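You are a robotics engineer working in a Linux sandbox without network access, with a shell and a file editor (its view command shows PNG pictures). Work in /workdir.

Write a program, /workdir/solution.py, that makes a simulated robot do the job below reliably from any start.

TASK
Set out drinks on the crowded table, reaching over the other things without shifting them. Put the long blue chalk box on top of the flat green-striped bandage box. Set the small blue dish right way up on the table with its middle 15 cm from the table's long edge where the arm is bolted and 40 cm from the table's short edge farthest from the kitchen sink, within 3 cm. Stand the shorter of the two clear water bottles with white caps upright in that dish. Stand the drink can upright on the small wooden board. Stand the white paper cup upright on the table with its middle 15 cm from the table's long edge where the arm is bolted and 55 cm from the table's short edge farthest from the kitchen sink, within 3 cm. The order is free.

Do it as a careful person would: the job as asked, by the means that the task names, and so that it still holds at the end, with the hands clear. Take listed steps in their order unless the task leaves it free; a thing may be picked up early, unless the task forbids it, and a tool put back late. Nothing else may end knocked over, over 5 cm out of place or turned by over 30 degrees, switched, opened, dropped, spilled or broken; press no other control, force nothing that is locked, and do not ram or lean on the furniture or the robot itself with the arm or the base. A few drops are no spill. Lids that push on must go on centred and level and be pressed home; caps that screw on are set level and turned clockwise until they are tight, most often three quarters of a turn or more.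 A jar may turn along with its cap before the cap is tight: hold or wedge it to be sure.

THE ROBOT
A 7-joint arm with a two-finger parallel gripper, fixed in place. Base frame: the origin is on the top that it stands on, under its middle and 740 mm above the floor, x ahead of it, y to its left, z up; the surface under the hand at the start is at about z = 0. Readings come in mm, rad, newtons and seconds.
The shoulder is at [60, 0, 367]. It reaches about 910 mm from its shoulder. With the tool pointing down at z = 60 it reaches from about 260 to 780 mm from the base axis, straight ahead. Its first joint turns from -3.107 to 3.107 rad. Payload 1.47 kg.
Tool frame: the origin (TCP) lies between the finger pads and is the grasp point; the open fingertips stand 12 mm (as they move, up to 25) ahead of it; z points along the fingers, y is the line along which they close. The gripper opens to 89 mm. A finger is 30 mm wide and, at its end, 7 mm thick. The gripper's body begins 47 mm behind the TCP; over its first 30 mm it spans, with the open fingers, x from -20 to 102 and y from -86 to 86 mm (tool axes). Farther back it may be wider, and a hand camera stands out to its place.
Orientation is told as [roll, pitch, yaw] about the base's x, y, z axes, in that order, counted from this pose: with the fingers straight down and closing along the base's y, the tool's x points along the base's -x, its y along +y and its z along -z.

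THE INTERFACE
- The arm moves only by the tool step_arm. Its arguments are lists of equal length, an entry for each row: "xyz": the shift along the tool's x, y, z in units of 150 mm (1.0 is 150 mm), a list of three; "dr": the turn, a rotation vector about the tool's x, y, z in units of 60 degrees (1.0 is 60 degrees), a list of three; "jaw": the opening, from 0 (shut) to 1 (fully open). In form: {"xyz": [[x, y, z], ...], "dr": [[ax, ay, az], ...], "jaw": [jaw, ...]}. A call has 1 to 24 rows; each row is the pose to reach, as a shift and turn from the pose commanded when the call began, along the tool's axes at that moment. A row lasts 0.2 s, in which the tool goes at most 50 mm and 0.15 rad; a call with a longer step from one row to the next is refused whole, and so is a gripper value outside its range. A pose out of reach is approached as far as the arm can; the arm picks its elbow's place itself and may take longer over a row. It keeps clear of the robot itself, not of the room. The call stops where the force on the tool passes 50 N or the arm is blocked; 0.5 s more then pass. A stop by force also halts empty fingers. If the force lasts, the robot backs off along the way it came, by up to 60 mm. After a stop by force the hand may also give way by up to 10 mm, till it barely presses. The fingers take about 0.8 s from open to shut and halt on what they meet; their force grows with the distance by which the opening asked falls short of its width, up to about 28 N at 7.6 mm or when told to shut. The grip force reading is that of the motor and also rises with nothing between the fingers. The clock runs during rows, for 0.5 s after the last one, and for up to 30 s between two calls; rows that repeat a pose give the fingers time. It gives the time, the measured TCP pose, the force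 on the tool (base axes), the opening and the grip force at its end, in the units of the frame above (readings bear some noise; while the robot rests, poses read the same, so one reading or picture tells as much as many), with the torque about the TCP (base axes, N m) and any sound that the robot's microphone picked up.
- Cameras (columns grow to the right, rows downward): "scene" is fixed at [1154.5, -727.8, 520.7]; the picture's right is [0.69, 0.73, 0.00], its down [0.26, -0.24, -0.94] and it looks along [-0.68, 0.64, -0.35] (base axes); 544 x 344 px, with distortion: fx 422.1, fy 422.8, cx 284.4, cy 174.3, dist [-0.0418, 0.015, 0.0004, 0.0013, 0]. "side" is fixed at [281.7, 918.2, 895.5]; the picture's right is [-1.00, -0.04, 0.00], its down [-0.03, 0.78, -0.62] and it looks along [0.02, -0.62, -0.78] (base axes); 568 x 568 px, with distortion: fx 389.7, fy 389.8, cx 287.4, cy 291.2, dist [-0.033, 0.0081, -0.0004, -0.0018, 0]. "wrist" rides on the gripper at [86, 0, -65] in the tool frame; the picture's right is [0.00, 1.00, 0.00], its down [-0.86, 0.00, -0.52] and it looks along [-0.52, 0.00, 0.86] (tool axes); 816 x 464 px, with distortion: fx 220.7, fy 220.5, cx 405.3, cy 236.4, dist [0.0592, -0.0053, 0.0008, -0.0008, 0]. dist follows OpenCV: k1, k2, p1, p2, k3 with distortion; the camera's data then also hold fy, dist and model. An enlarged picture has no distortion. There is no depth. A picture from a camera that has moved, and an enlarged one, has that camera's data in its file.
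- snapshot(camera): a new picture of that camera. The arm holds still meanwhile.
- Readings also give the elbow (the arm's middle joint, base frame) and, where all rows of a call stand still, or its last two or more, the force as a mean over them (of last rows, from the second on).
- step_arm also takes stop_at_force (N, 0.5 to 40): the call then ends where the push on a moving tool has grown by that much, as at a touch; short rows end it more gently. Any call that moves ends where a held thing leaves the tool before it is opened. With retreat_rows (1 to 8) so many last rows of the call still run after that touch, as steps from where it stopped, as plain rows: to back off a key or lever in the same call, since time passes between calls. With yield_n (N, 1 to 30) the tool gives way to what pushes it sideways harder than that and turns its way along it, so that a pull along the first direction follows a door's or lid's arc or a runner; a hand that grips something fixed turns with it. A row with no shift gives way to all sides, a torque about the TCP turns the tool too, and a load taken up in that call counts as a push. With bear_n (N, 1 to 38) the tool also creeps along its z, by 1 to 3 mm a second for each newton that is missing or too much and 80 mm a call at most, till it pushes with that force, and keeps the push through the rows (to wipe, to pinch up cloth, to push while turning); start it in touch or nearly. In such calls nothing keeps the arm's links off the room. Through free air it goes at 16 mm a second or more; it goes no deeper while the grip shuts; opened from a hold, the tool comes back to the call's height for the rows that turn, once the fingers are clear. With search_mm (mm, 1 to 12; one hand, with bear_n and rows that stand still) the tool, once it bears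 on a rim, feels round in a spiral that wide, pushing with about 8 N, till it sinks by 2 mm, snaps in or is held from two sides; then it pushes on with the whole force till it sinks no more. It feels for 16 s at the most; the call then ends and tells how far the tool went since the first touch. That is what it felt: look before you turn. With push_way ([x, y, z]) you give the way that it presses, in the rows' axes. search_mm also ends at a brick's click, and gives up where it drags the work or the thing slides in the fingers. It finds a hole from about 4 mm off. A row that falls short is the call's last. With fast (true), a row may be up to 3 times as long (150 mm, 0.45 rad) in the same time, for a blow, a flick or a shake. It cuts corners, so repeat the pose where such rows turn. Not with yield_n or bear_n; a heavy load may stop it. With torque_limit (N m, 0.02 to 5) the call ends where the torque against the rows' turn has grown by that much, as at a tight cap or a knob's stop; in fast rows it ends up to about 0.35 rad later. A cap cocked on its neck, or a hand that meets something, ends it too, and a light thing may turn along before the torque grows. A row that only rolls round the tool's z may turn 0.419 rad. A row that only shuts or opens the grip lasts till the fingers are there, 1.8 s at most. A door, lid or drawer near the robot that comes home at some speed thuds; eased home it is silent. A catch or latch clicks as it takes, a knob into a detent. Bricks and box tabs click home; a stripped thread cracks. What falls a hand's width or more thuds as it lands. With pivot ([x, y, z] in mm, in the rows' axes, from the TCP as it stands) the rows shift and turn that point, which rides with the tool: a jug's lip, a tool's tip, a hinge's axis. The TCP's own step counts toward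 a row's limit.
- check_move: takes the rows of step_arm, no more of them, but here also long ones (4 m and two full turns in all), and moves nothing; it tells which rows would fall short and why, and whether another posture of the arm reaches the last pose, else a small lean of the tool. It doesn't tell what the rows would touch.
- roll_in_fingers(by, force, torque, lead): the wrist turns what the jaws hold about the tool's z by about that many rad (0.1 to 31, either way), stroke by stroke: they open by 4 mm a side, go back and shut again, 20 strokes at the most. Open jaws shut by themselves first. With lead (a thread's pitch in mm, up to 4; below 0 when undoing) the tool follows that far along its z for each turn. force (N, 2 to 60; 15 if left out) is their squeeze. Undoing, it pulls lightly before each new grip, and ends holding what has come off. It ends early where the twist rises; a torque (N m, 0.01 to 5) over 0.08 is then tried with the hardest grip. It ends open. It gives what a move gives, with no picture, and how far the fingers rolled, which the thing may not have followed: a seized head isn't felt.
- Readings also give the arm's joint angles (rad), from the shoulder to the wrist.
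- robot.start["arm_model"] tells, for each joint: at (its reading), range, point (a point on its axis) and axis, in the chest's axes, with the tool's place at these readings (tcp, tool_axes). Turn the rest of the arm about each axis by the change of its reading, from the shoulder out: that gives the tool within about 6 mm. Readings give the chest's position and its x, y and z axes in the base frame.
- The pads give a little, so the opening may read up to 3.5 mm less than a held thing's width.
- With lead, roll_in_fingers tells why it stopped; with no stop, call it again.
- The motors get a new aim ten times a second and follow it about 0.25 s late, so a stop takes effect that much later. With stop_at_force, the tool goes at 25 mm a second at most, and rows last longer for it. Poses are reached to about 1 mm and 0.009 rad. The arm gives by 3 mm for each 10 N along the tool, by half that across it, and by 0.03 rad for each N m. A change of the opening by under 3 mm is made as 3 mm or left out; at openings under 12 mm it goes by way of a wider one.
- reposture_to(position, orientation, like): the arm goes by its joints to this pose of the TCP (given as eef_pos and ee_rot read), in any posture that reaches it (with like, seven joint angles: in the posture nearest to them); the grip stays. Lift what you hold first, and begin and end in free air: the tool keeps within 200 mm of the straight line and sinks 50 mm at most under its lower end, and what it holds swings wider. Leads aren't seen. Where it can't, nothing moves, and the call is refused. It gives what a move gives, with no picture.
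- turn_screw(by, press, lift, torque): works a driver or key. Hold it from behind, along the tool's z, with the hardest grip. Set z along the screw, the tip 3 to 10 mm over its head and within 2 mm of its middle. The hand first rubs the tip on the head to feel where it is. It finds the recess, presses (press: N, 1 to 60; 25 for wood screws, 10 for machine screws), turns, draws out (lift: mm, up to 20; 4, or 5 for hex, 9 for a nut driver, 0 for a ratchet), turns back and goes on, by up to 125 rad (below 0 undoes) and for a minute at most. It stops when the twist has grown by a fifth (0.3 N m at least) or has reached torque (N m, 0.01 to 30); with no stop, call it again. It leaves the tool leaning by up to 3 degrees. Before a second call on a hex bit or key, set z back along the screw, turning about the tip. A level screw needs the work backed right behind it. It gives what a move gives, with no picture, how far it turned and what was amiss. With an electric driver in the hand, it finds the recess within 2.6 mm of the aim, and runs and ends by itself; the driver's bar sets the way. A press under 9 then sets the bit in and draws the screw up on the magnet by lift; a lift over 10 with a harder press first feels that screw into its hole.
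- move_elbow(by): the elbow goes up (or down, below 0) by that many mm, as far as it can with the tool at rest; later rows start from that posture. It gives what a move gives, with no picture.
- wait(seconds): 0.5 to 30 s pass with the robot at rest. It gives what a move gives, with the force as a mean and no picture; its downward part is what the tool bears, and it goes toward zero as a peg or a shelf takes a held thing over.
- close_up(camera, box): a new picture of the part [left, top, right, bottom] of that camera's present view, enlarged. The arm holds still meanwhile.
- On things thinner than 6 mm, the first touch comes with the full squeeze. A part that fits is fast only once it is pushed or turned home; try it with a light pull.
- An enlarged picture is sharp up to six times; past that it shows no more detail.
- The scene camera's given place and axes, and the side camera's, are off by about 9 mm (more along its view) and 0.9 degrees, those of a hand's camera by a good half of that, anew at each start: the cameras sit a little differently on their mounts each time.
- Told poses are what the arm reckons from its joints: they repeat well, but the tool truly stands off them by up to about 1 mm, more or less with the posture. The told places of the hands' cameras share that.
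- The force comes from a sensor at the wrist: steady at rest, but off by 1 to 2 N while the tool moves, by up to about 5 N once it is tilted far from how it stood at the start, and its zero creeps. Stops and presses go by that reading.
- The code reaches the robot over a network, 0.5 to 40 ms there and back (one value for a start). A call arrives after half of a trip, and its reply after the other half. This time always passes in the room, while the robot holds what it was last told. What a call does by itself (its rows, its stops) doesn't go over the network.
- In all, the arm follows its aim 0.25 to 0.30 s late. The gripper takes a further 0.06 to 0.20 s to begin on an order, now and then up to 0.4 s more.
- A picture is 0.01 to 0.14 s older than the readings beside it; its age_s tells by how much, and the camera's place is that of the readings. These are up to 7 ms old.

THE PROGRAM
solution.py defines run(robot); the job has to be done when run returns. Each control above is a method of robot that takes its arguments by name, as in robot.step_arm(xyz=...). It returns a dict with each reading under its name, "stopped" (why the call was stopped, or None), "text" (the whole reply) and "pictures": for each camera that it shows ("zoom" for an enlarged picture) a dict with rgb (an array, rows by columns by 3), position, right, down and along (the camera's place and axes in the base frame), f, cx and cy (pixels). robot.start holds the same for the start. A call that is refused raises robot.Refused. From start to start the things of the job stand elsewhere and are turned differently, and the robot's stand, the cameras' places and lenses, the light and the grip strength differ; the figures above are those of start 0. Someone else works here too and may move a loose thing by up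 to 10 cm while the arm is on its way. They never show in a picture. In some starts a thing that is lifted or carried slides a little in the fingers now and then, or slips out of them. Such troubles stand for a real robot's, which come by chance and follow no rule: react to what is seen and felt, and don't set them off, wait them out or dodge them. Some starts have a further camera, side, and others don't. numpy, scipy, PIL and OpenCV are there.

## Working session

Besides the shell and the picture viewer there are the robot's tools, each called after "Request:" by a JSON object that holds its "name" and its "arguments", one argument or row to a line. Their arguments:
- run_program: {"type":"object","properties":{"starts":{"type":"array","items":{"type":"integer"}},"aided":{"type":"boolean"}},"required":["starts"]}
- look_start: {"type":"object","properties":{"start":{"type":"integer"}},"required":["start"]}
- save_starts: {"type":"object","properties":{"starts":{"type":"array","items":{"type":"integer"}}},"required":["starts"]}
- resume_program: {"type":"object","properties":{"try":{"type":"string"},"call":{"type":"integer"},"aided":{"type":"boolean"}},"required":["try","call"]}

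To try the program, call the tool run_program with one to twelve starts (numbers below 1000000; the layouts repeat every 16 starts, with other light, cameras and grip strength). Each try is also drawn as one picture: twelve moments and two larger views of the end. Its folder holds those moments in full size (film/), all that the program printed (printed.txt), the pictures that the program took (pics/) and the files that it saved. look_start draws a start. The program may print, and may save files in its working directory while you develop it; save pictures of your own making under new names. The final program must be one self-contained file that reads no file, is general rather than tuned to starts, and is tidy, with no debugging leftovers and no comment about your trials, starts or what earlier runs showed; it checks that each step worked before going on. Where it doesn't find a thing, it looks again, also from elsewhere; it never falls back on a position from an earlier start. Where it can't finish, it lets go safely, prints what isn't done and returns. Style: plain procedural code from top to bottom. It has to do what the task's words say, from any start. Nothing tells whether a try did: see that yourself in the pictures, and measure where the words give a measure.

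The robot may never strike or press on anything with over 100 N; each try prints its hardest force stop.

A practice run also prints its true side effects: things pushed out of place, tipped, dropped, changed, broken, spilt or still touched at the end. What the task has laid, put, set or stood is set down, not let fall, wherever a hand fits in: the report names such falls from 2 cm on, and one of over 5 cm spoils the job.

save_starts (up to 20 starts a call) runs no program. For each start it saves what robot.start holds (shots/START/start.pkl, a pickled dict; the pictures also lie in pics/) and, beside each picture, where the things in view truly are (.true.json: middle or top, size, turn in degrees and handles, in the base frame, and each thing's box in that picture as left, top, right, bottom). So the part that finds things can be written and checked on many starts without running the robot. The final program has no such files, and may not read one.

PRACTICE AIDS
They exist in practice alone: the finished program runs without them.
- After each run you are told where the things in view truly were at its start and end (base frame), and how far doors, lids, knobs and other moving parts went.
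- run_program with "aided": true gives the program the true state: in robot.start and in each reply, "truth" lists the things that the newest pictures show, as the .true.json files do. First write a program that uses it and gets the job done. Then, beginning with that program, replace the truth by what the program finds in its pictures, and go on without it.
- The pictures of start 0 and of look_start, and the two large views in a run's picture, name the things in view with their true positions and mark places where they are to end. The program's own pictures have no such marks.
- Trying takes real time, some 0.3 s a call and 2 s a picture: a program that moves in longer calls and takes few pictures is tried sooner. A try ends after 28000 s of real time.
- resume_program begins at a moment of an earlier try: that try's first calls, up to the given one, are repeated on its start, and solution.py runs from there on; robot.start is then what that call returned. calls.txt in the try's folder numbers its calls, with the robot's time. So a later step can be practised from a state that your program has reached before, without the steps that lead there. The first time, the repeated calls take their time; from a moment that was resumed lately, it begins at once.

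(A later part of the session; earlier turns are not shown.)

```bash
cd /workdir; cat dev/sheet.py; ls runs/037_start515 | head; head -5 runs/037_start515/calls.txt; wc -l solution.py
```

```text
import sys,glob
from PIL import Image,ImageDraw
run=sys.argv[1];want=[int(a) for a in sys.argv[2:]]
calls=[l.split() for l in open(f'/workdir/runs/{run}/calls.txt')]
cs=[int(c[0]) for c in calls if c[3]=='close_up']
pics=sorted(glob.glob(f'/workdir/runs/{run}/pics/*_zoom.png'),key=lambda p:int(p.split('/')[-1].split('_')[0]))
assert len(cs)==len(pics),(len(cs),len(pics))
w,h,n=(440,250,3) if len(want)>4 else (660,375,2)
o=Image.new('RGB',(w*n,h*((len(want)+n-1)//n)))
for i,c in enumerate(want):
    k=min(range(len(cs)),key=lambda k:abs(cs[k]-c))
    im=Image.open(pics[k]).convert('RGB').resize((w,h));ImageDraw.Draw(im).text((4,4),str(cs[k]),fill='red');o.paste(im,((i%n)*w,(i//n)*h))
o.save('/workdir/tmp/a.png')
calls.txt
film
film.png
pics
printed.txt
solution.py
1 3.4 s reposture_to
2 4.4 s wait
3 4.4 s close_up
4 6.2 s reposture_to
5 7.3 s wait
1259 solution.py
```

```bash
cd /workdir; python3 dev/sheet.py 037_start515 189 194 200 229 && cp tmp/a.png tmp/a515.png; python3 dev/sheet.py 037_start517 209 214 220 249 && cp tmp/a.png tmp/a517.png; python3 dev/sheet.py 037_start522 98 103 109 130 169 174 && cp tmp/a.png tmp/a522.png
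```

```text
(no output)
```

View /workdir/tmp/a515.png

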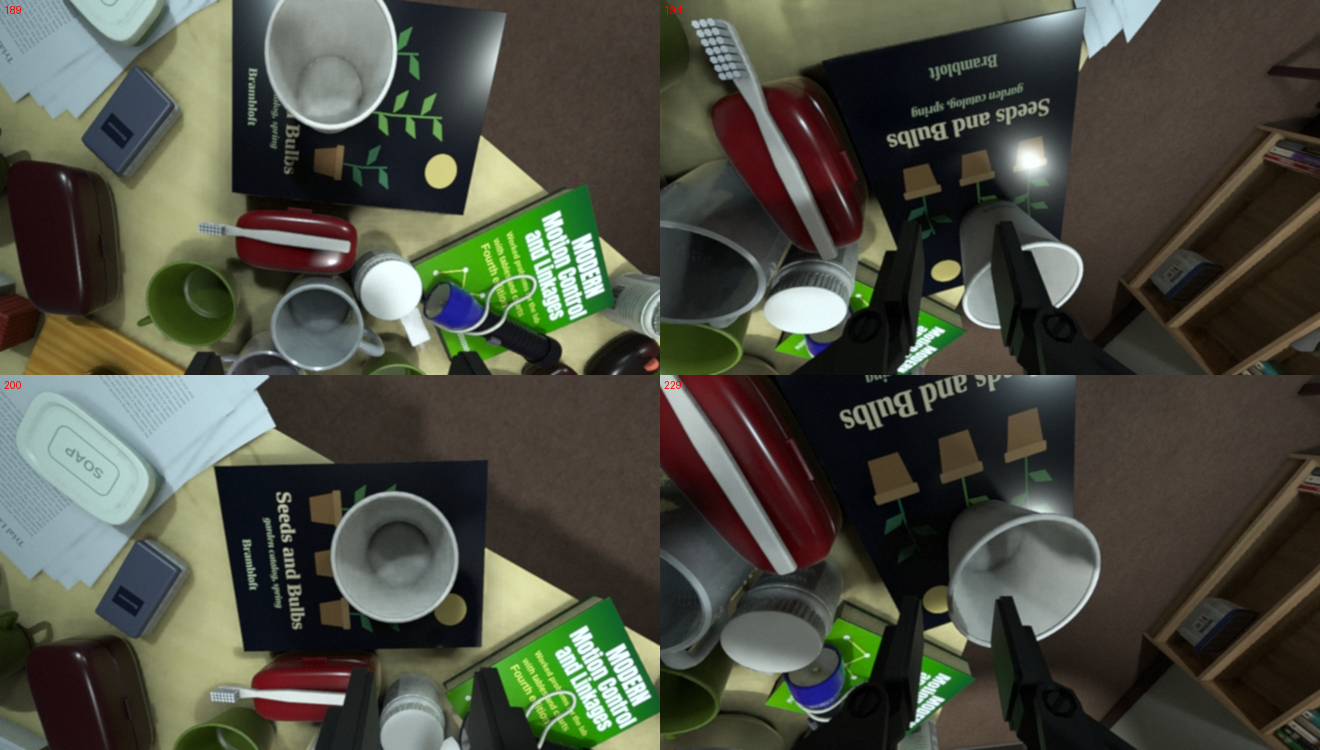

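View /workdir/tmp/a517.png

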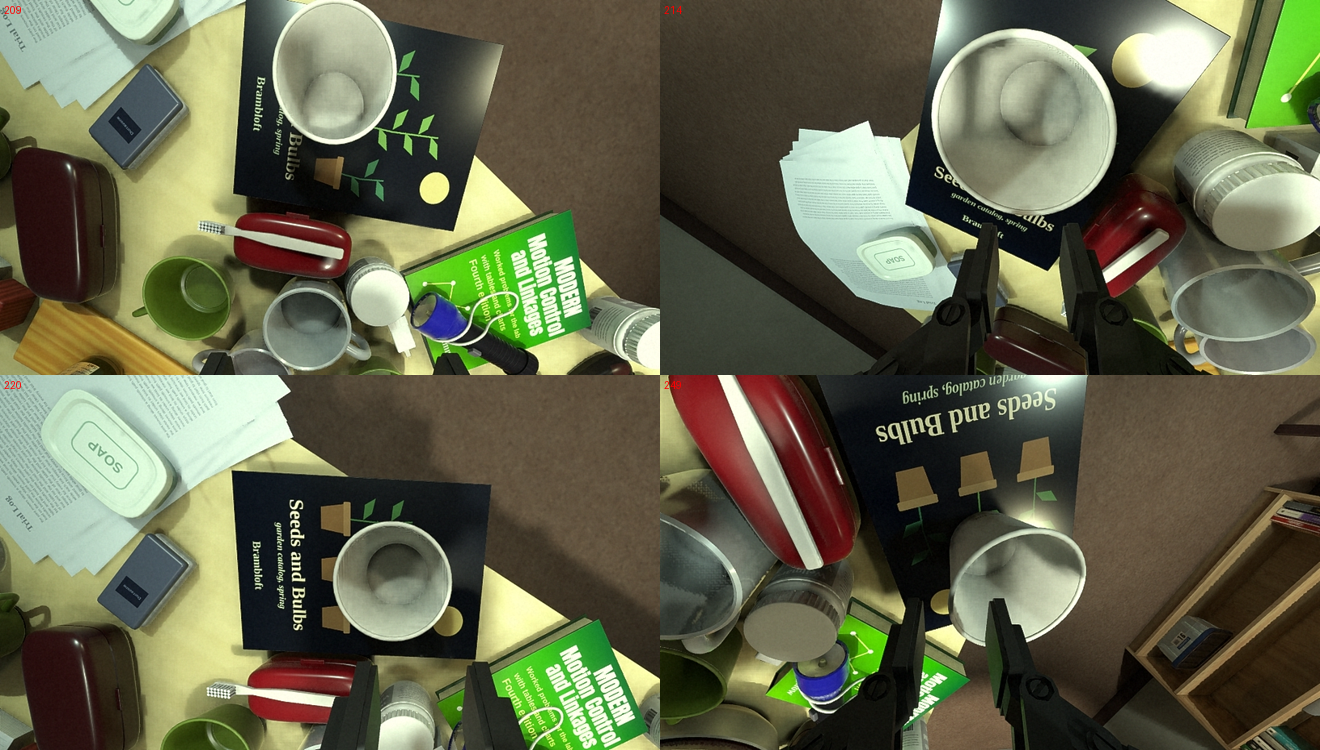

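View /workdir/tmp/a522.png

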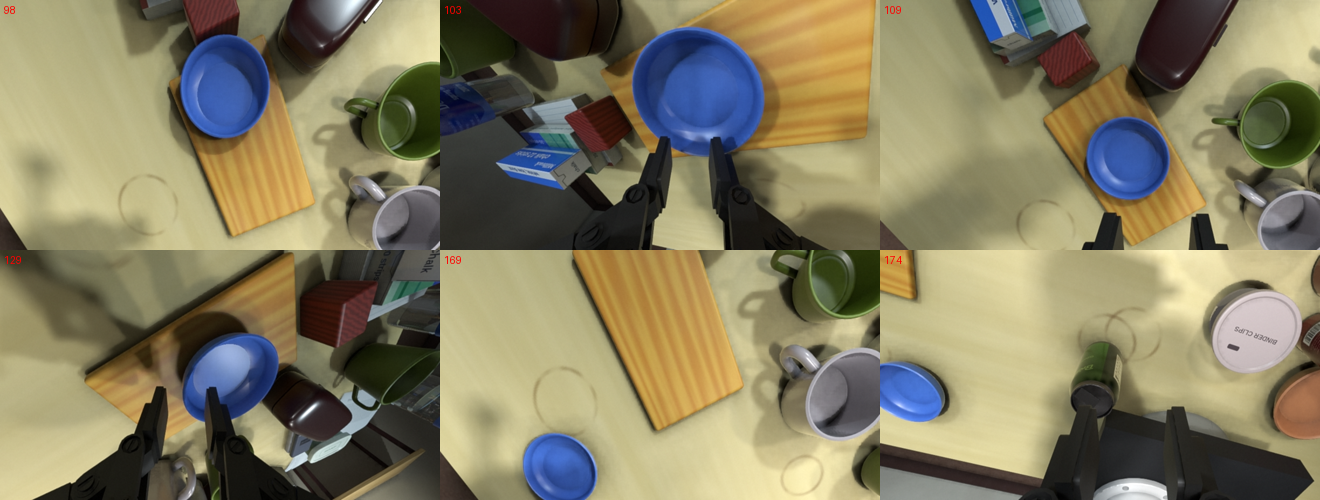

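View /workdir/runs/037_start515/film.png

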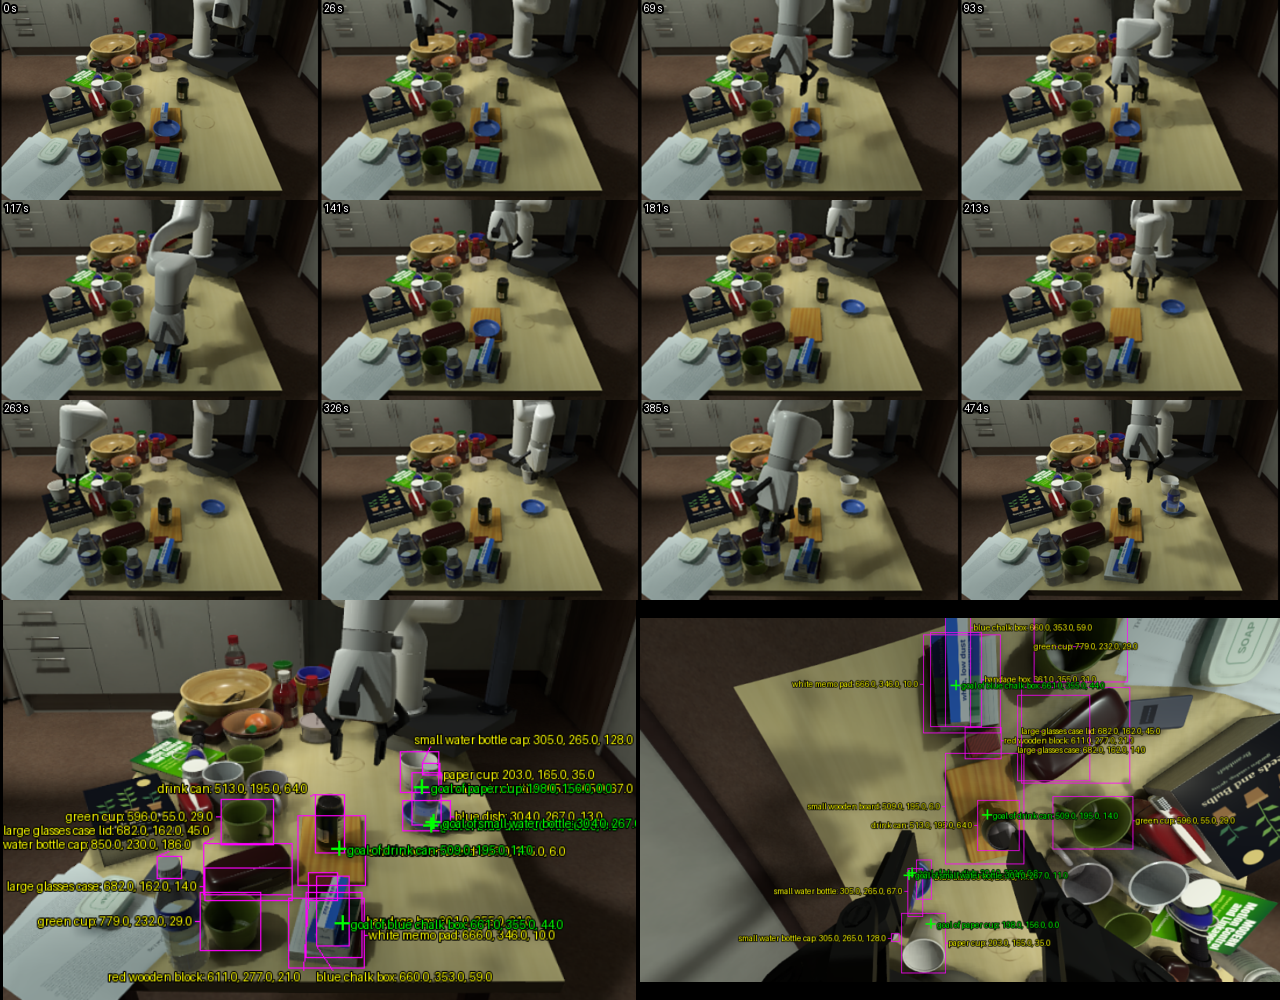

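Request:
{"name": "run_program", "arguments": {
  "starts": [609,610,612,614,615,616,617,618,620,622]
}}

```text
start 609: the program ran to its end; ended at 413 s after 355 calls; force stops 0; side effects: none; picture: runs/038_start609/film.png
truly, at the start (base frame, mm): blue chalk box middle [491.0, 172.0, 43.0], turned 43.0 degrees; bandage box middle [661.0, 355.0, 31.0], turned 33.0 degrees; blue dish middle [549.0, 240.0, 24.0], turned 45.0 degrees; bare table strip top [120.0, 120.0, 0.0], turned 45.0 degrees; small water bottle middle [769.0, 328.0, 63.0], turned -5.0 degrees; drink can middle [307.0, 109.0, 53.0], turned -79.0 degrees; small wooden board middle [509.0, 195.0, 6.0], turned 45.0 degrees; paper cup middle [756.0, -130.0, 80.0], turned 18.0 degrees; red wooden block middle [609.0, 281.0, 21.0], turned 45.0 degrees; low grey mug middle [503.0, 6.0, 32.0], turned 70.0 degrees; green cup middle [596.0, 55.0, 29.0], turned 100.0 degrees; large glasses case lid middle [682.0, 162.0, 45.0], turned to -0.0 degrees (shut 0.0, open 108.0); large glasses case middle [682.0, 162.0, 14.0], turned -17.0 degrees; small water bottle cap middle [769.0, 328.0, 124.0], turned -5.0 degrees
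truly, at the end (base frame, mm): blue chalk box middle [660.0, 352.0, 59.0], turned 33.0 degrees; bandage box middle [661.0, 355.0, 31.0], turned 33.0 degrees; blue dish middle [304.0, 265.0, 13.0], turned -115.0 degrees; bare table strip top [120.0, 120.0, 0.0], turned 45.0 degrees; small water bottle middle [305.0, 264.0, 67.0], turned 32.0 degrees; drink can middle [510.0, 193.0, 64.0], turned -79.0 degrees; small wooden board middle [509.0, 195.0, 6.0], turned 45.0 degrees; paper cup middle [203.0, 165.0, 35.0], turned -76.0 degrees; red wooden block middle [609.0, 281.0, 21.0], turned 45.0 degrees; small water bottle cap middle [305.0, 264.0, 128.0], turned 32.0 degrees; large glasses case lid middle [682.0, 162.0, 45.0], turned to -0.0 degrees (shut 0.0, open 108.0); white memo pad middle [666.0, 346.0, 10.0], turned 37.0 degrees; large glasses case middle [682.0, 162.0, 14.0], turned -17.0 degrees; green cup middle [596.0, 55.0, 29.0], turned 100.0 degrees; water bottle cap middle [850.0, 230.0, 186.0], turned 10.0 degrees; green cup middle [779.0, 232.0, 29.0], turned -72.0 degrees
truly, parts that move: large glasses case lid turns from 0 (shut) to 108 (open) degrees: -0 at the start, -0 to -0 on the way, -0 at the end; flashlight switch slides from 0 (shut) to 7 (open) mm: -0 at the start, -0 to -0 on the way, -0 at the end; red tin lid turns from 0 (shut) to 108 (open) degrees: -0 at the start, -0 to -0 on the way, -0 at the end; thick catalog cover turns from 0 (shut) to 175 (open) degrees: -0 at the start, -0 to -0 on the way, -0 at the end; phone lid turns from 0 (shut) to 155 (open) degrees: -0 at the start, -0 to -0 on the way, -0 at the end
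The chalk box is in its place.
The blue dish is in its place.
The drink can is in its place.
The paper cup is in its place.
The short water bottle is in its place.

start 610: the program ran to its end; ended at 524 s after 437 calls; force stops 0; side effects: none; picture: runs/038_start610/film.png
truly, at the start (base frame, mm): blue chalk box middle [526.0, 207.0, 43.0], turned 43.0 degrees; bandage box middle [696.0, 390.0, 31.0], turned 33.0 degrees; blue dish middle [584.0, 276.0, 24.0], turned 45.0 degrees; bare table strip top [156.0, 156.0, 0.0], turned 45.0 degrees; small water bottle middle [805.0, 363.0, 63.0], turned -5.0 degrees; drink can middle [376.0, 197.0, 53.0], turned 137.0 degrees; small wooden board middle [545.0, 230.0, 6.0], turned 45.0 degrees; paper cup middle [791.0, -94.0, 80.0], turned 18.0 degrees; marker cap middle [419.0, -182.0, 72.0], turned -24.0 degrees; flashlight switch middle [539.0, -221.0, 60.0], slid to -0.0 (shut 0.0, open 7.0); vitamin bottle cap middle [617.0, -120.0, 71.0], turned 150.0 degrees; flashlight middle [550.0, -223.0, 47.0], turned 146.0 degrees; wrist strap middle [568.0, -223.0, 44.0]; green cup middle [477.0, -122.0, 29.0], turned -139.0 degrees; white charger middle [552.0, -149.0, 20.0], turned 16.0 degrees; flashlight tail cap middle [509.0, -281.0, 45.0], turned 146.0 degrees
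truly, at the end (base frame, mm): blue chalk box middle [693.0, 390.0, 59.0], turned 33.0 degrees; bandage box middle [696.0, 390.0, 31.0], turned 33.0 degrees; blue dish middle [339.0, 307.0, 13.0], turned -62.0 degrees; bare table strip top [156.0, 156.0, 0.0], turned 45.0 degrees; small water bottle middle [342.0, 311.0, 67.0], turned 20.0 degrees; drink can middle [545.0, 231.0, 64.0], turned 131.0 degrees; small wooden board middle [545.0, 230.0, 6.0], turned 45.0 degrees; paper cup middle [232.0, 200.0, 35.0], turned -77.0 degrees; small water bottle cap middle [342.0, 311.0, 128.0], turned 20.0 degrees; red wooden block middle [644.0, 316.0, 21.0], turned 45.0 degrees; large glasses case lid middle [718.0, 197.0, 45.0], turned to -0.0 degrees (shut 0.0, open 108.0); white memo pad middle [702.0, 382.0, 10.0], turned 37.0 degrees; large glasses case middle [718.0, 197.0, 14.0], turned -17.0 degrees; green cup middle [632.0, 91.0, 29.0], turned 100.0 degrees; water bottle cap middle [885.0, 266.0, 186.0], turned 10.0 degrees; green cup middle [815.0, 268.0, 29.0], turned -72.0 degrees
truly, parts that move: flashlight switch slides from 0 (shut) to 7 (open) mm: -0 at the start, -0 to -0 on the way, -0 at the end; red tin lid turns from 0 (shut) to 108 (open) degrees: -0 at the start, -0 to -0 on the way, -0 at the end; thick catalog cover turns from 0 (shut) to 175 (open) degrees: -0 at the start, -0 to -0 on the way, -0 at the end; large glasses case lid turns from 0 (shut) to 108 (open) degrees: -0 at the start, -0 to -0 on the way, -0 at the end; phone lid turns from 0 (shut) to 155 (open) degrees: -0 at the start, -0 to -0 on the way, -0 at the end
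The chalk box is in its place.
The blue dish is in its place.
The drink can is in its place.
The paper cup is in its place.
The short water bottle is in its place.

start 612: the program ran to its end; ended at 465 s after 391 calls; force stops 0; side effects: none; picture: runs/038_start612/film.png
truly, at the start (base frame, mm): blue chalk box middle [491.0, 172.0, 43.0], turned 43.0 degrees; bandage box middle [660.0, 355.0, 31.0], turned 33.0 degrees; blue dish middle [549.0, 240.0, 24.0], turned 45.0 degrees; bare table strip top [120.0, 120.0, 0.0], turned 45.0 degrees; small water bottle middle [769.0, 328.0, 63.0], turned -5.0 degrees; drink can middle [276.0, 54.0, 53.0], turned -161.0 degrees; small wooden board middle [509.0, 195.0, 6.0], turned 45.0 degrees; paper cup middle [756.0, -129.0, 80.0], turned 18.0 degrees; red wooden block middle [609.0, 281.0, 21.0], turned 45.0 degrees
truly, at the end (base frame, mm): blue chalk box middle [659.0, 354.0, 59.0], turned 33.0 degrees; bandage box middle [661.0, 355.0, 31.0], turned 33.0 degrees; blue dish middle [305.0, 270.0, 13.0], turned -112.0 degrees; bare table strip top [120.0, 120.0, 0.0], turned 45.0 degrees; small water bottle middle [306.0, 270.0, 67.0], turned 33.0 degrees; drink can middle [509.0, 195.0, 64.0], turned -152.0 degrees; small wooden board middle [509.0, 195.0, 6.0], turned 45.0 degrees; paper cup middle [204.0, 169.0, 35.0], turned -72.0 degrees; red wooden block middle [609.0, 281.0, 21.0], turned 45.0 degrees; small water bottle cap middle [306.0, 270.0, 128.0], turned 33.0 degrees; large glasses case lid middle [682.0, 162.0, 45.0], turned to -0.0 degrees (shut 0.0, open 108.0); white memo pad middle [666.0, 346.0, 10.0], turned 37.0 degrees; large glasses case middle [682.0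, 162.0, 14.0], turned -17.0 degrees; green cup middle [596.0, 56.0, 29.0], turned 100.0 degrees; water bottle cap middle [850.0, 231.0, 186.0], turned 10.0 degrees; green cup middle [779.0, 233.0, 29.0], turned -72.0 degrees
truly, parts that move: flashlight switch slides from 0 (shut) to 7 (open) mm: -0 at the start, -0 to -0 on the way, -0 at the end; red tin lid turns from 0 (shut) to 108 (open) degrees: -0 at the start, -0 to -0 on the way, -0 at the end; thick catalog cover turns from 0 (shut) to 175 (open) degrees: -0 at the start, -0 to -0 on the way, -0 at the end; large glasses case lid turns from 0 (shut) to 108 (open) degrees: -0 at the start, -0 to -0 on the way, -0 at the end; phone lid turns from 0 (shut) to 155 (open) degrees: -0 at the start, -0 to -0 on the way, -0 at the end
The chalk box is in its place.
The blue dish is in its place.
The drink can is in its place.
The paper cup is in its place.
The short water bottle is in its place.

start 614: the program ran to its end; ended at 461 s after 397 calls; force stops 0; side effects: none; picture: runs/038_start614/film.png
truly, at the start (base frame, mm): blue chalk box middle [526.0, 207.0, 43.0], turned 43.0 degrees; bandage box middle [696.0, 390.0, 31.0], turned 33.0 degrees; blue dish middle [584.0, 276.0, 24.0], turned 45.0 degrees; bare table strip top [156.0, 156.0, 0.0], turned 45.0 degrees; small water bottle middle [805.0, 363.0, 63.0], turned -5.0 degrees; drink can middle [309.0, -9.0, 53.0], turned 56.0 degrees; small wooden board middle [544.0, 231.0, 6.0], turned 45.0 degrees; paper cup middle [791.0, -94.0, 80.0], turned 18.0 degrees
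truly, at the end (base frame, mm): blue chalk box middle [694.0, 389.0, 59.0], turned 33.0 degrees; bandage box middle [696.0, 390.0, 31.0], turned 33.0 degrees; blue dish middle [338.0, 303.0, 13.0], turned 52.0 degrees; bare table strip top [156.0, 156.0, 0.0], turned 45.0 degrees; small water bottle middle [339.0, 304.0, 67.0], turned 16.0 degrees; drink can middle [545.0, 230.0, 64.0], turned 84.0 degrees; small wooden board middle [544.0, 231.0, 6.0], turned 45.0 degrees; paper cup middle [233.0, 196.0, 35.0], turned -74.0 degrees; red wooden block middle [644.0, 316.0, 21.0], turned 45.0 degrees; small water bottle cap middle [339.0, 304.0, 128.0], turned 16.0 degrees; large glasses case lid middle [718.0, 197.0, 45.0], turned to -0.0 degrees (shut 0.0, open 108.0); white memo pad middle [701.0, 382.0, 10.0], turned 37.0 degrees; large glasses case middle [718.0, 197.0, 14.0], turned -17.0 degrees; green cup middle [632.0, 91.0, 29.0], turned 100.0 degrees; water bottle cap middle [885.0, 266.0, 186.0], turned 10.0 degrees; green cup middle [815.0, 268.0, 29.0], turned -72.0 degrees
truly, parts that move: flashlight switch slides from 0 (shut) to 7 (open) mm: -0 at the start, -0 to -0 on the way, -0 at the end; red tin lid turns from 0 (shut) to 108 (open) degrees: -0 at the start, -0 to -0 on the way, -0 at the end; thick catalog cover turns from 0 (shut) to 175 (open) degrees: -0 at the start, -0 to -0 on the way, -0 at the end; large glasses case lid turns from 0 (shut) to 108 (open) degrees: -0 at the start, -0 to -0 on the way, -0 at the end; phone lid turns from 0 (shut) to 155 (open) degrees: -0 at the start, -0 to -0 on the way, -0 at the end
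The chalk box is in its place.
The blue dish is in its place.
The drink can is in its place.
The paper cup is in its place.
The short water bottle is in its place.

start 615: the program ran to its end; ended at 434 s after 374 calls; force stops 0; side effects: none; picture: runs/038_start615/film.png
truly, at the start (base frame, mm): blue chalk box middle [519.0, -226.0, 43.0], turned -2.0 degrees; bandage box middle [768.0, -216.0, 31.0], turned -12.0 degrees; blue dish middle [608.0, -218.0, 24.0], turned 0.0 degrees; bare table strip top [220.0, 0.0, 0.0], turned 0.0 degrees; small water bottle middle [826.0, -312.0, 63.0], turned -50.0 degrees; drink can middle [273.0, -130.0, 53.0], turned -9.0 degrees; small wooden board middle [548.0, -222.0, 6.0], turned 0.0 degrees; paper cup middle [493.0, -626.0, 80.0], turned -27.0 degrees; vitamin bottle cap middle [352.0, -521.0, 71.0], turned 105.0 degrees; marker cap middle [168.0, -425.0, 72.0], turned -69.0 degrees; flashlight switch middle [225.0, -537.0, 60.0], slid to -0.0 (shut 0.0, open 7.0); green cup middle [251.0, -423.0, 29.0], turned 176.0 degrees; white mug middle [371.0, -455.0, 42.0], turned -173.0 degrees; flashlight middle [231.0, -547.0, 47.0], turned 101.0 degrees; white charger middle [285.0, -496.0, 20.0], turned -29.0 degrees; vitamin bottle middle [352.0, -521.0, 37.0], turned 105.0 degrees
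truly, at the end (base frame, mm): blue chalk box middle [766.0, -214.0, 59.0], turned 168.0 degrees; bandage box middle [768.0, -216.0, 31.0], turned -12.0 degrees; blue dish middle [456.0, -25.0, 13.0], turned 20.0 degrees; bare table strip top [220.0, 0.0, 0.0], turned 0.0 degrees; small water bottle middle [457.0, -23.0, 67.0], turned -32.0 degrees; drink can middle [549.0, -221.0, 64.0], turned -1.0 degrees; small wooden board middle [548.0, -222.0, 6.0], turned 0.0 degrees; paper cup middle [306.0, -25.0, 35.0], turned -128.0 degrees; small water bottle cap middle [457.0, -23.0, 128.0], turned -32.0 degrees; red wooden block middle [679.0, -232.0, 21.0], turned 0.0 degrees; large glasses case lid middle [647.0, -368.0, 45.0], turned to -0.0 degrees (shut 0.0, open 108.0); white memo pad middle [766.0, -226.0, 10.0], turned -8.0 degrees; large glasses case middle [647.0, -368.0, 14.0], turned -62.0 degrees; green cup middle [511.0, -382.0, 29.0], turned 55.0 degrees; water bottle cap middle [814.0, -438.0, 186.0], turned -35.0 degrees; green cup middle [766.0, -387.0, 29.0], turned -117.0 degrees
truly, parts that move: flashlight switch slides from 0 (shut) to 7 (open) mm: -0 at the start, -0 to -0 on the way, -0 at the end; red tin lid turns from 0 (shut) to 108 (open) degrees: -0 at the start, -0 to -0 on the way, -0 at the end; thick catalog cover turns from 0 (shut) to 175 (open) degrees: -0 at the start, -0 to -0 on the way, -0 at the end; large glasses case lid turns from 0 (shut) to 108 (open) degrees: -0 at the start, -0 to -0 on the way, -0 at the end; phone lid turns from 0 (shut) to 155 (open) degrees: -0 at the start, -0 to -0 on the way, -0 at the end
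The chalk box is in its place.
The blue dish is in its place.
The drink can is in its place.
The paper cup is in its place.
The short water bottle is in its place.

start 616: the program ran to its end; ended at 444 s after 380 calls; force stops 0; side effects: none; picture: runs/038_start616/film.png
truly, at the start (base frame, mm): blue chalk box middle [469.0, -226.0, 43.0], turned -2.0 degrees; bandage box middle [718.0, -216.0, 31.0], turned -12.0 degrees; blue dish middle [558.0, -218.0, 24.0], turned 0.0 degrees; bare table strip top [170.0, 0.0, 0.0], turned 0.0 degrees; small water bottle middle [776.0, -312.0, 63.0], turned -50.0 degrees; drink can middle [216.0, -175.0, 53.0], turned 90.0 degrees; small wooden board middle [498.0, -222.0, 6.0], turned 0.0 degrees; paper cup middle [443.0, -626.0, 80.0], turned -27.0 degrees
truly, at the end (base frame, mm): blue chalk box middle [716.0, -217.0, 59.0], turned -12.0 degrees; bandage box middle [718.0, -216.0, 31.0], turned -12.0 degrees; blue dish middle [406.0, -27.0, 13.0], turned -161.0 degrees; bare table strip top [170.0, 0.0, 0.0], turned 0.0 degrees; small water bottle middle [405.0, -30.0, 67.0], turned -32.0 degrees; drink can middle [498.0, -223.0, 64.0], turned 111.0 degrees; small wooden board middle [498.0, -222.0, 6.0], turned 0.0 degrees; paper cup middle [256.0, -27.0, 35.0], turned -92.0 degrees; small water bottle cap middle [405.0, -30.0, 128.0], turned -32.0 degrees; red wooden block middle [629.0, -232.0, 21.0], turned 0.0 degrees; large glasses case lid middle [597.0, -368.0, 45.0], turned to -0.0 degrees (shut 0.0, open 108.0); white memo pad middle [716.0, -226.0, 10.0], turned -8.0 degrees; large glasses case middle [597.0, -368.0, 14.0], turned -62.0 degrees; green cup middle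 [461.0, -382.0, 29.0], turned 55.0 degrees; water bottle cap middle [764.0, -438.0, 186.0], turned -35.0 degrees; green cup middle [716.0, -387.0, 29.0], turned -117.0 degrees
truly, parts that move: flashlight switch slides from 0 (shut) to 7 (open) mm: -0 at the start, -0 to -0 on the way, -0 at the end; red tin lid turns from 0 (shut) to 108 (open) degrees: -0 at the start, -0 to -0 on the way, -0 at the end; thick catalog cover turns from 0 (shut) to 175 (open) degrees: -0 at the start, -0 to -0 on the way, -0 at the end; large glasses case lid turns from 0 (shut) to 108 (open) degrees: -0 at the start, -0 to -0 on the way, -0 at the end; phone lid turns from 0 (shut) to 155 (open) degrees: -0 at the start, -0 to -0 on the way, -0 at the end
The chalk box is in its place.
The blue dish is in its place.
The drink can is in its place.
The paper cup is in its place.
The short water bottle is in its place.

start 617: the program ran to its end; ended at 481 s after 394 calls; force stops 0; side effects: none; picture: runs/038_start617/film.png
truly, at the start (base frame, mm): blue chalk box middle [226.0, 469.0, 43.0], turned 88.0 degrees; bandage box middle [216.0, 718.0, 31.0], turned 78.0 degrees; blue dish middle [218.0, 558.0, 24.0], turned 90.0 degrees; bare table strip top [0.0, 170.0, 0.0], turned 90.0 degrees; small water bottle middle [312.0, 776.0, 63.0], turned 40.0 degrees; drink can middle [242.0, 181.0, 53.0], turned 23.0 degrees; small wooden board middle [222.0, 498.0, 6.0], turned 90.0 degrees; paper cup middle [626.0, 443.0, 80.0], turned 63.0 degrees; flashlight switch middle [537.0, 175.0, 60.0], slid to -0.0 (shut 0.0, open 7.0); vitamin bottle cap middle [521.0, 302.0, 71.0], turned -165.0 degrees; marker cap middle [425.0, 118.0, 72.0], turned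 21.0 degrees; flashlight middle [546.0, 181.0, 47.0], turned -169.0 degrees; wrist strap middle [559.0, 194.0, 44.0]; flashlight tail cap middle [559.0, 112.0, 45.0], turned -169.0 degrees; white charger middle [496.0, 235.0, 20.0], turned 61.0 degrees; green cup middle [423.0, 201.0, 29.0], turned -94.0 degrees
truly, at the end (base frame, mm): blue chalk box middle [216.0, 716.0, 59.0], turned 78.0 degrees; bandage box middle [216.0, 718.0, 31.0], turned 78.0 degrees; blue dish middle [26.0, 406.0, 13.0], turned 111.0 degrees; bare table strip top [0.0, 170.0, 0.0], turned 90.0 degrees; small water bottle middle [27.0, 407.0, 67.0], turned 65.0 degrees; drink can middle [222.0, 496.0, 64.0], turned 50.0 degrees; small wooden board middle [222.0, 498.0, 6.0], turned 90.0 degrees; paper cup middle [26.0, 269.0, 35.0], turned -29.0 degrees; red wooden block middle [232.0, 629.0, 21.0], turned 90.0 degrees; small water bottle cap middle [27.0, 407.0, 128.0], turned 65.0 degrees; large glasses case lid middle [368.0, 597.0, 45.0], turned to -0.0 degrees (shut 0.0, open 108.0); white memo pad middle [226.0, 716.0, 10.0], turned 82.0 degrees; large glasses case middle [368.0, 597.0, 14.0], turned 28.0 degrees; green cup middle [382.0, 461.0, 29.0], turned 145.0 degrees; water bottle cap middle [438.0, 764.0, 186.0], turned 55.0 degrees; green cup middle [386.0, 716.0, 29.0], turned -27.0 degrees
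truly, parts that move: flashlight switch slides from 0 (shut) to 7 (open) mm: -0 at the start, -0 to -0 on the way, -0 at the end; small glasses case lid turns from 0 (shut) to 108 (open) degrees: -0 at the start, -0 to -0 on the way, -0 at the end; red tin lid turns from 0 (shut) to 108 (open) degrees: -0 at the start, -0 to -0 on the way, -0 at the end; thick catalog cover turns from 0 (shut) to 175 (open) degrees: -0 at the start, -0 to -0 on the way, -0 at the end; large glasses case lid turns from 0 (shut) to 108 (open) degrees: -0 at the start, -0 to -0 on the way, -0 at the end; phone lid turns from 0 (shut) to 155 (open) degrees: -0 at the start, -0 to -0 on the way, -0 at the end
The chalk box is in its place.
The blue dish is in its place.
The drink can is in its place.
The paper cup is in its place.
The short water bottle is in its place.

start 618: the program ran to its end; ended at 432 s after 359 calls; force stops 0; side effects: none; picture: runs/038_start618/film.png
truly, at the start (base frame, mm): blue chalk box middle [469.0, -226.0, 43.0], turned -2.0 degrees; bandage box middle [718.0, -216.0, 31.0], turned -12.0 degrees; blue dish middle [558.0, -218.0, 24.0], turned 0.0 degrees; bare table strip top [170.0, 0.0, 0.0], turned 0.0 degrees; small water bottle middle [776.0, -312.0, 63.0], turned -50.0 degrees; drink can middle [159.0, -160.0, 53.0], turned 68.0 degrees; small wooden board middle [498.0, -222.0, 6.0], turned 0.0 degrees; paper cup middle [443.0, -626.0, 80.0], turned -27.0 degrees; marker cap middle [118.0, -425.0, 72.0], turned -69.0 degrees; flashlight switch middle [175.0, -537.0, 60.0], slid to -0.0 (shut 0.0, open 7.0); vitamin bottle cap middle [302.0, -521.0, 71.0], turned 105.0 degrees; green cup middle [201.0, -423.0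, 29.0], turned 176.0 degrees; flashlight middle [181.0, -547.0, 47.0], turned 101.0 degrees; green marker middle [84.0, -442.0, 47.0], turned -69.0 degrees; wrist strap middle [194.0, -559.0, 44.0]; white charger middle [235.0, -496.0, 20.0], turned -29.0 degrees
truly, at the end (base frame, mm): blue chalk box middle [715.0, -217.0, 59.0], turned -12.0 degrees; bandage box middle [718.0, -216.0, 31.0], turned -12.0 degrees; blue dish middle [404.0, -28.0, 13.0], turned -162.0 degrees; bare table strip top [170.0, 0.0, 0.0], turned 0.0 degrees; small water bottle middle [402.0, -30.0, 67.0], turned -17.0 degrees; drink can middle [497.0, -223.0, 64.0], turned 100.0 degrees; small wooden board middle [498.0, -222.0, 6.0], turned 0.0 degrees; paper cup middle [254.0, -28.0, 35.0], turned -113.0 degrees; small water bottle cap middle [402.0, -30.0, 128.0], turned -17.0 degrees; red wooden block middle [629.0, -232.0, 21.0], turned 0.0 degrees; large glasses case lid middle [597.0, -368.0, 45.0], turned to -0.0 degrees (shut 0.0, open 108.0); white memo pad middle [716.0, -226.0, 10.0], turned -8.0 degrees; large glasses case middle [597.0, -368.0, 14.0], turned -62.0 degrees; green cup middle [461.0, -382.0, 29.0], turned 55.0 degrees; water bottle cap middle [764.0, -438.0, 186.0], turned -35.0 degrees; green cup middle [716.0, -387.0, 29.0], turned -117.0 degrees
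truly, parts that move: flashlight switch slides from 0 (shut) to 7 (open) mm: -0 at the start, -0 to -0 on the way, -0 at the end; red tin lid turns from 0 (shut) to 108 (open) degrees: -0 at the start, -0 to -0 on the way, -0 at the end; thick catalog cover turns from 0 (shut) to 175 (open) degrees: -0 at the start, -0 to -0 on the way, -0 at the end; large glasses case lid turns from 0 (shut) to 108 (open) degrees: -0 at the start, -0 to -0 on the way, -0 at the end; phone lid turns from 0 (shut) to 155 (open) degrees: -0 at the start, -0 to -0 on the way, -0 at the end
The chalk box is in its place.
The blue dish is in its place.
The drink can is in its place.
The paper cup is in its place.
The short water bottle is in its place.

start 620: the program ran to its end; ended at 435 s after 374 calls; force stops 0; side effects: none; picture: runs/038_start620/film.png
truly, at the start (base frame, mm): blue chalk box middle [526.0, 207.0, 43.0], turned 43.0 degrees; bandage box middle [696.0, 390.0, 31.0], turned 33.0 degrees; blue dish middle [584.0, 276.0, 24.0], turned 45.0 degrees; bare table strip top [156.0, 156.0, 0.0], turned 45.0 degrees; small water bottle middle [805.0, 363.0, 63.0], turned -5.0 degrees; drink can middle [334.0, 3.0, 53.0], turned 46.0 degrees; small wooden board middle [545.0, 230.0, 6.0], turned 45.0 degrees; paper cup middle [791.0, -94.0, 80.0], turned 18.0 degrees
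truly, at the end (base frame, mm): blue chalk box middle [694.0, 391.0, 59.0], turned 33.0 degrees; bandage box middle [696.0, 390.0, 31.0], turned 33.0 degrees; blue dish middle [342.0, 307.0, 13.0], turned 66.0 degrees; bare table strip top [156.0, 156.0, 0.0], turned 45.0 degrees; small water bottle middle [341.0, 306.0, 67.0], turned 17.0 degrees; drink can middle [545.0, 230.0, 64.0], turned 71.0 degrees; small wooden board middle [545.0, 230.0, 6.0], turned 45.0 degrees; paper cup middle [235.0, 201.0, 35.0], turned -75.0 degrees; red wooden block middle [644.0, 316.0, 21.0], turned 45.0 degrees; small water bottle cap middle [341.0, 306.0, 128.0], turned 17.0 degrees; large glasses case lid middle [718.0, 197.0, 45.0], turned to -0.0 degrees (shut 0.0, open 108.0); white memo pad middle [702.0, 382.0, 10.0], turned 37.0 degrees; large glasses case middle [718.0, 197.0, 14.0], turned -17.0 degrees; green cup middle [632.0, 91.0, 29.0], turned 100.0 degrees; water bottle cap middle [885.0, 266.0, 186.0], turned 10.0 degrees; green cup middle [815.0, 268.0, 29.0], turned -72.0 degrees
truly, parts that move: flashlight switch slides from 0 (shut) to 7 (open) mm: -0 at the start, -0 to -0 on the way, -0 at the end; red tin lid turns from 0 (shut) to 108 (open) degrees: -0 at the start, -0 to -0 on the way, -0 at the end; thick catalog cover turns from 0 (shut) to 175 (open) degrees: -0 at the start, -0 to -0 on the way, -0 at the end; large glasses case lid turns from 0 (shut) to 108 (open) degrees: -0 at the start, -0 to -0 on the way, -0 at the end; phone lid turns from 0 (shut) to 155 (open) degrees: -0 at the start, -0 to -0 on the way, -0 at the end
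The chalk box is in its place.
The blue dish is in its place.
The drink can is in its place.
The paper cup is in its place.
The short water bottle is in its place.

start 622: the program ran to its end; ended at 441 s after 372 calls; force stops 0; side effects: none; picture: runs/038_start622/film.png
truly, at the start (base frame, mm): blue chalk box middle [469.0, -226.0, 43.0], turned -2.0 degrees; bandage box middle [718.0, -216.0, 31.0], turned -12.0 degrees; blue dish middle [558.0, -218.0, 24.0], turned 0.0 degrees; bare table strip top [170.0, 0.0, 0.0], turned 0.0 degrees; small water bottle middle [776.0, -312.0, 63.0], turned -50.0 degrees; drink can middle [199.0, -135.0, 53.0], turned -45.0 degrees; small wooden board middle [498.0, -222.0, 6.0], turned 0.0 degrees; paper cup middle [443.0, -626.0, 80.0], turned -27.0 degrees; marker cap middle [118.0, -425.0, 72.0], turned -69.0 degrees; vitamin bottle cap middle [302.0, -521.0, 71.0], turned 105.0 degrees; flashlight switch middle [175.0, -537.0, 60.0], slid to -0.0 (shut 0.0, open 7.0); green cup middle [201.0, -423.0, 29.0], turned 176.0 degrees; flashlight middle [181.0, -547.0, 47.0], turned 101.0 degrees; white mug middle [321.0, -455.0, 42.0], turned -173.0 degrees; white charger middle [235.0, -496.0, 20.0], turned -29.0 degrees; wrist strap middle [194.0, -559.0, 44.0]
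truly, at the end (base frame, mm): blue chalk box middle [717.0, -215.0, 59.0], turned 168.0 degrees; bandage box middle [719.0, -216.0, 31.0], turned -12.0 degrees; blue dish middle [404.0, -23.0, 13.0], turned -162.0 degrees; bare table strip top [170.0, 0.0, 0.0], turned 0.0 degrees; small water bottle middle [404.0, -21.0, 67.0], turned 0.0 degrees; drink can middle [499.0, -222.0, 64.0], turned -39.0 degrees; small wooden board middle [498.0, -222.0, 6.0], turned 0.0 degrees; paper cup middle [253.0, -24.0, 35.0], turned -114.0 degrees; small water bottle cap middle [404.0, -21.0, 128.0], turned 0.0 degrees; red wooden block middle [629.0, -232.0, 21.0], turned 0.0 degrees; large glasses case lid middle [597.0, -368.0, 45.0], turned to -0.0 degrees (shut 0.0, open 108.0); white memo pad middle [716.0, -226.0, 10.0], turned -8.0 degrees; large glasses case middle [597.0, -368.0, 14.0], turned -62.0 degrees; green cup middle [461.0, -382.0, 29.0], turned 55.0 degrees; water bottle cap middle [764.0, -438.0, 186.0], turned -35.0 degrees; green cup middle [716.0, -387.0, 29.0], turned -117.0 degrees
truly, parts that move: flashlight switch slides from 0 (shut) to 7 (open) mm: -0 at the start, -0 to -0 on the way, -0 at the end; red tin lid turns from 0 (shut) to 108 (open) degrees: -0 at the start, -0 to -0 on the way, -0 at the end; thick catalog cover turns from 0 (shut) to 175 (open) degrees: -0 at the start, -0 to -0 on the way, -0 at the end; large glasses case lid turns from 0 (shut) to 108 (open) degrees: -0 at the start, -0 to -0 on the way, -0 at the end; phone lid turns from 0 (shut) to 155 (open) degrees: -0 at the start, -0 to -0 on the way, -0 at the end
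The chalk box is in its place.
The blue dish is in its place.
The drink can is in its place.
The paper cup is in its place.
The short water bottle is in its place.
```

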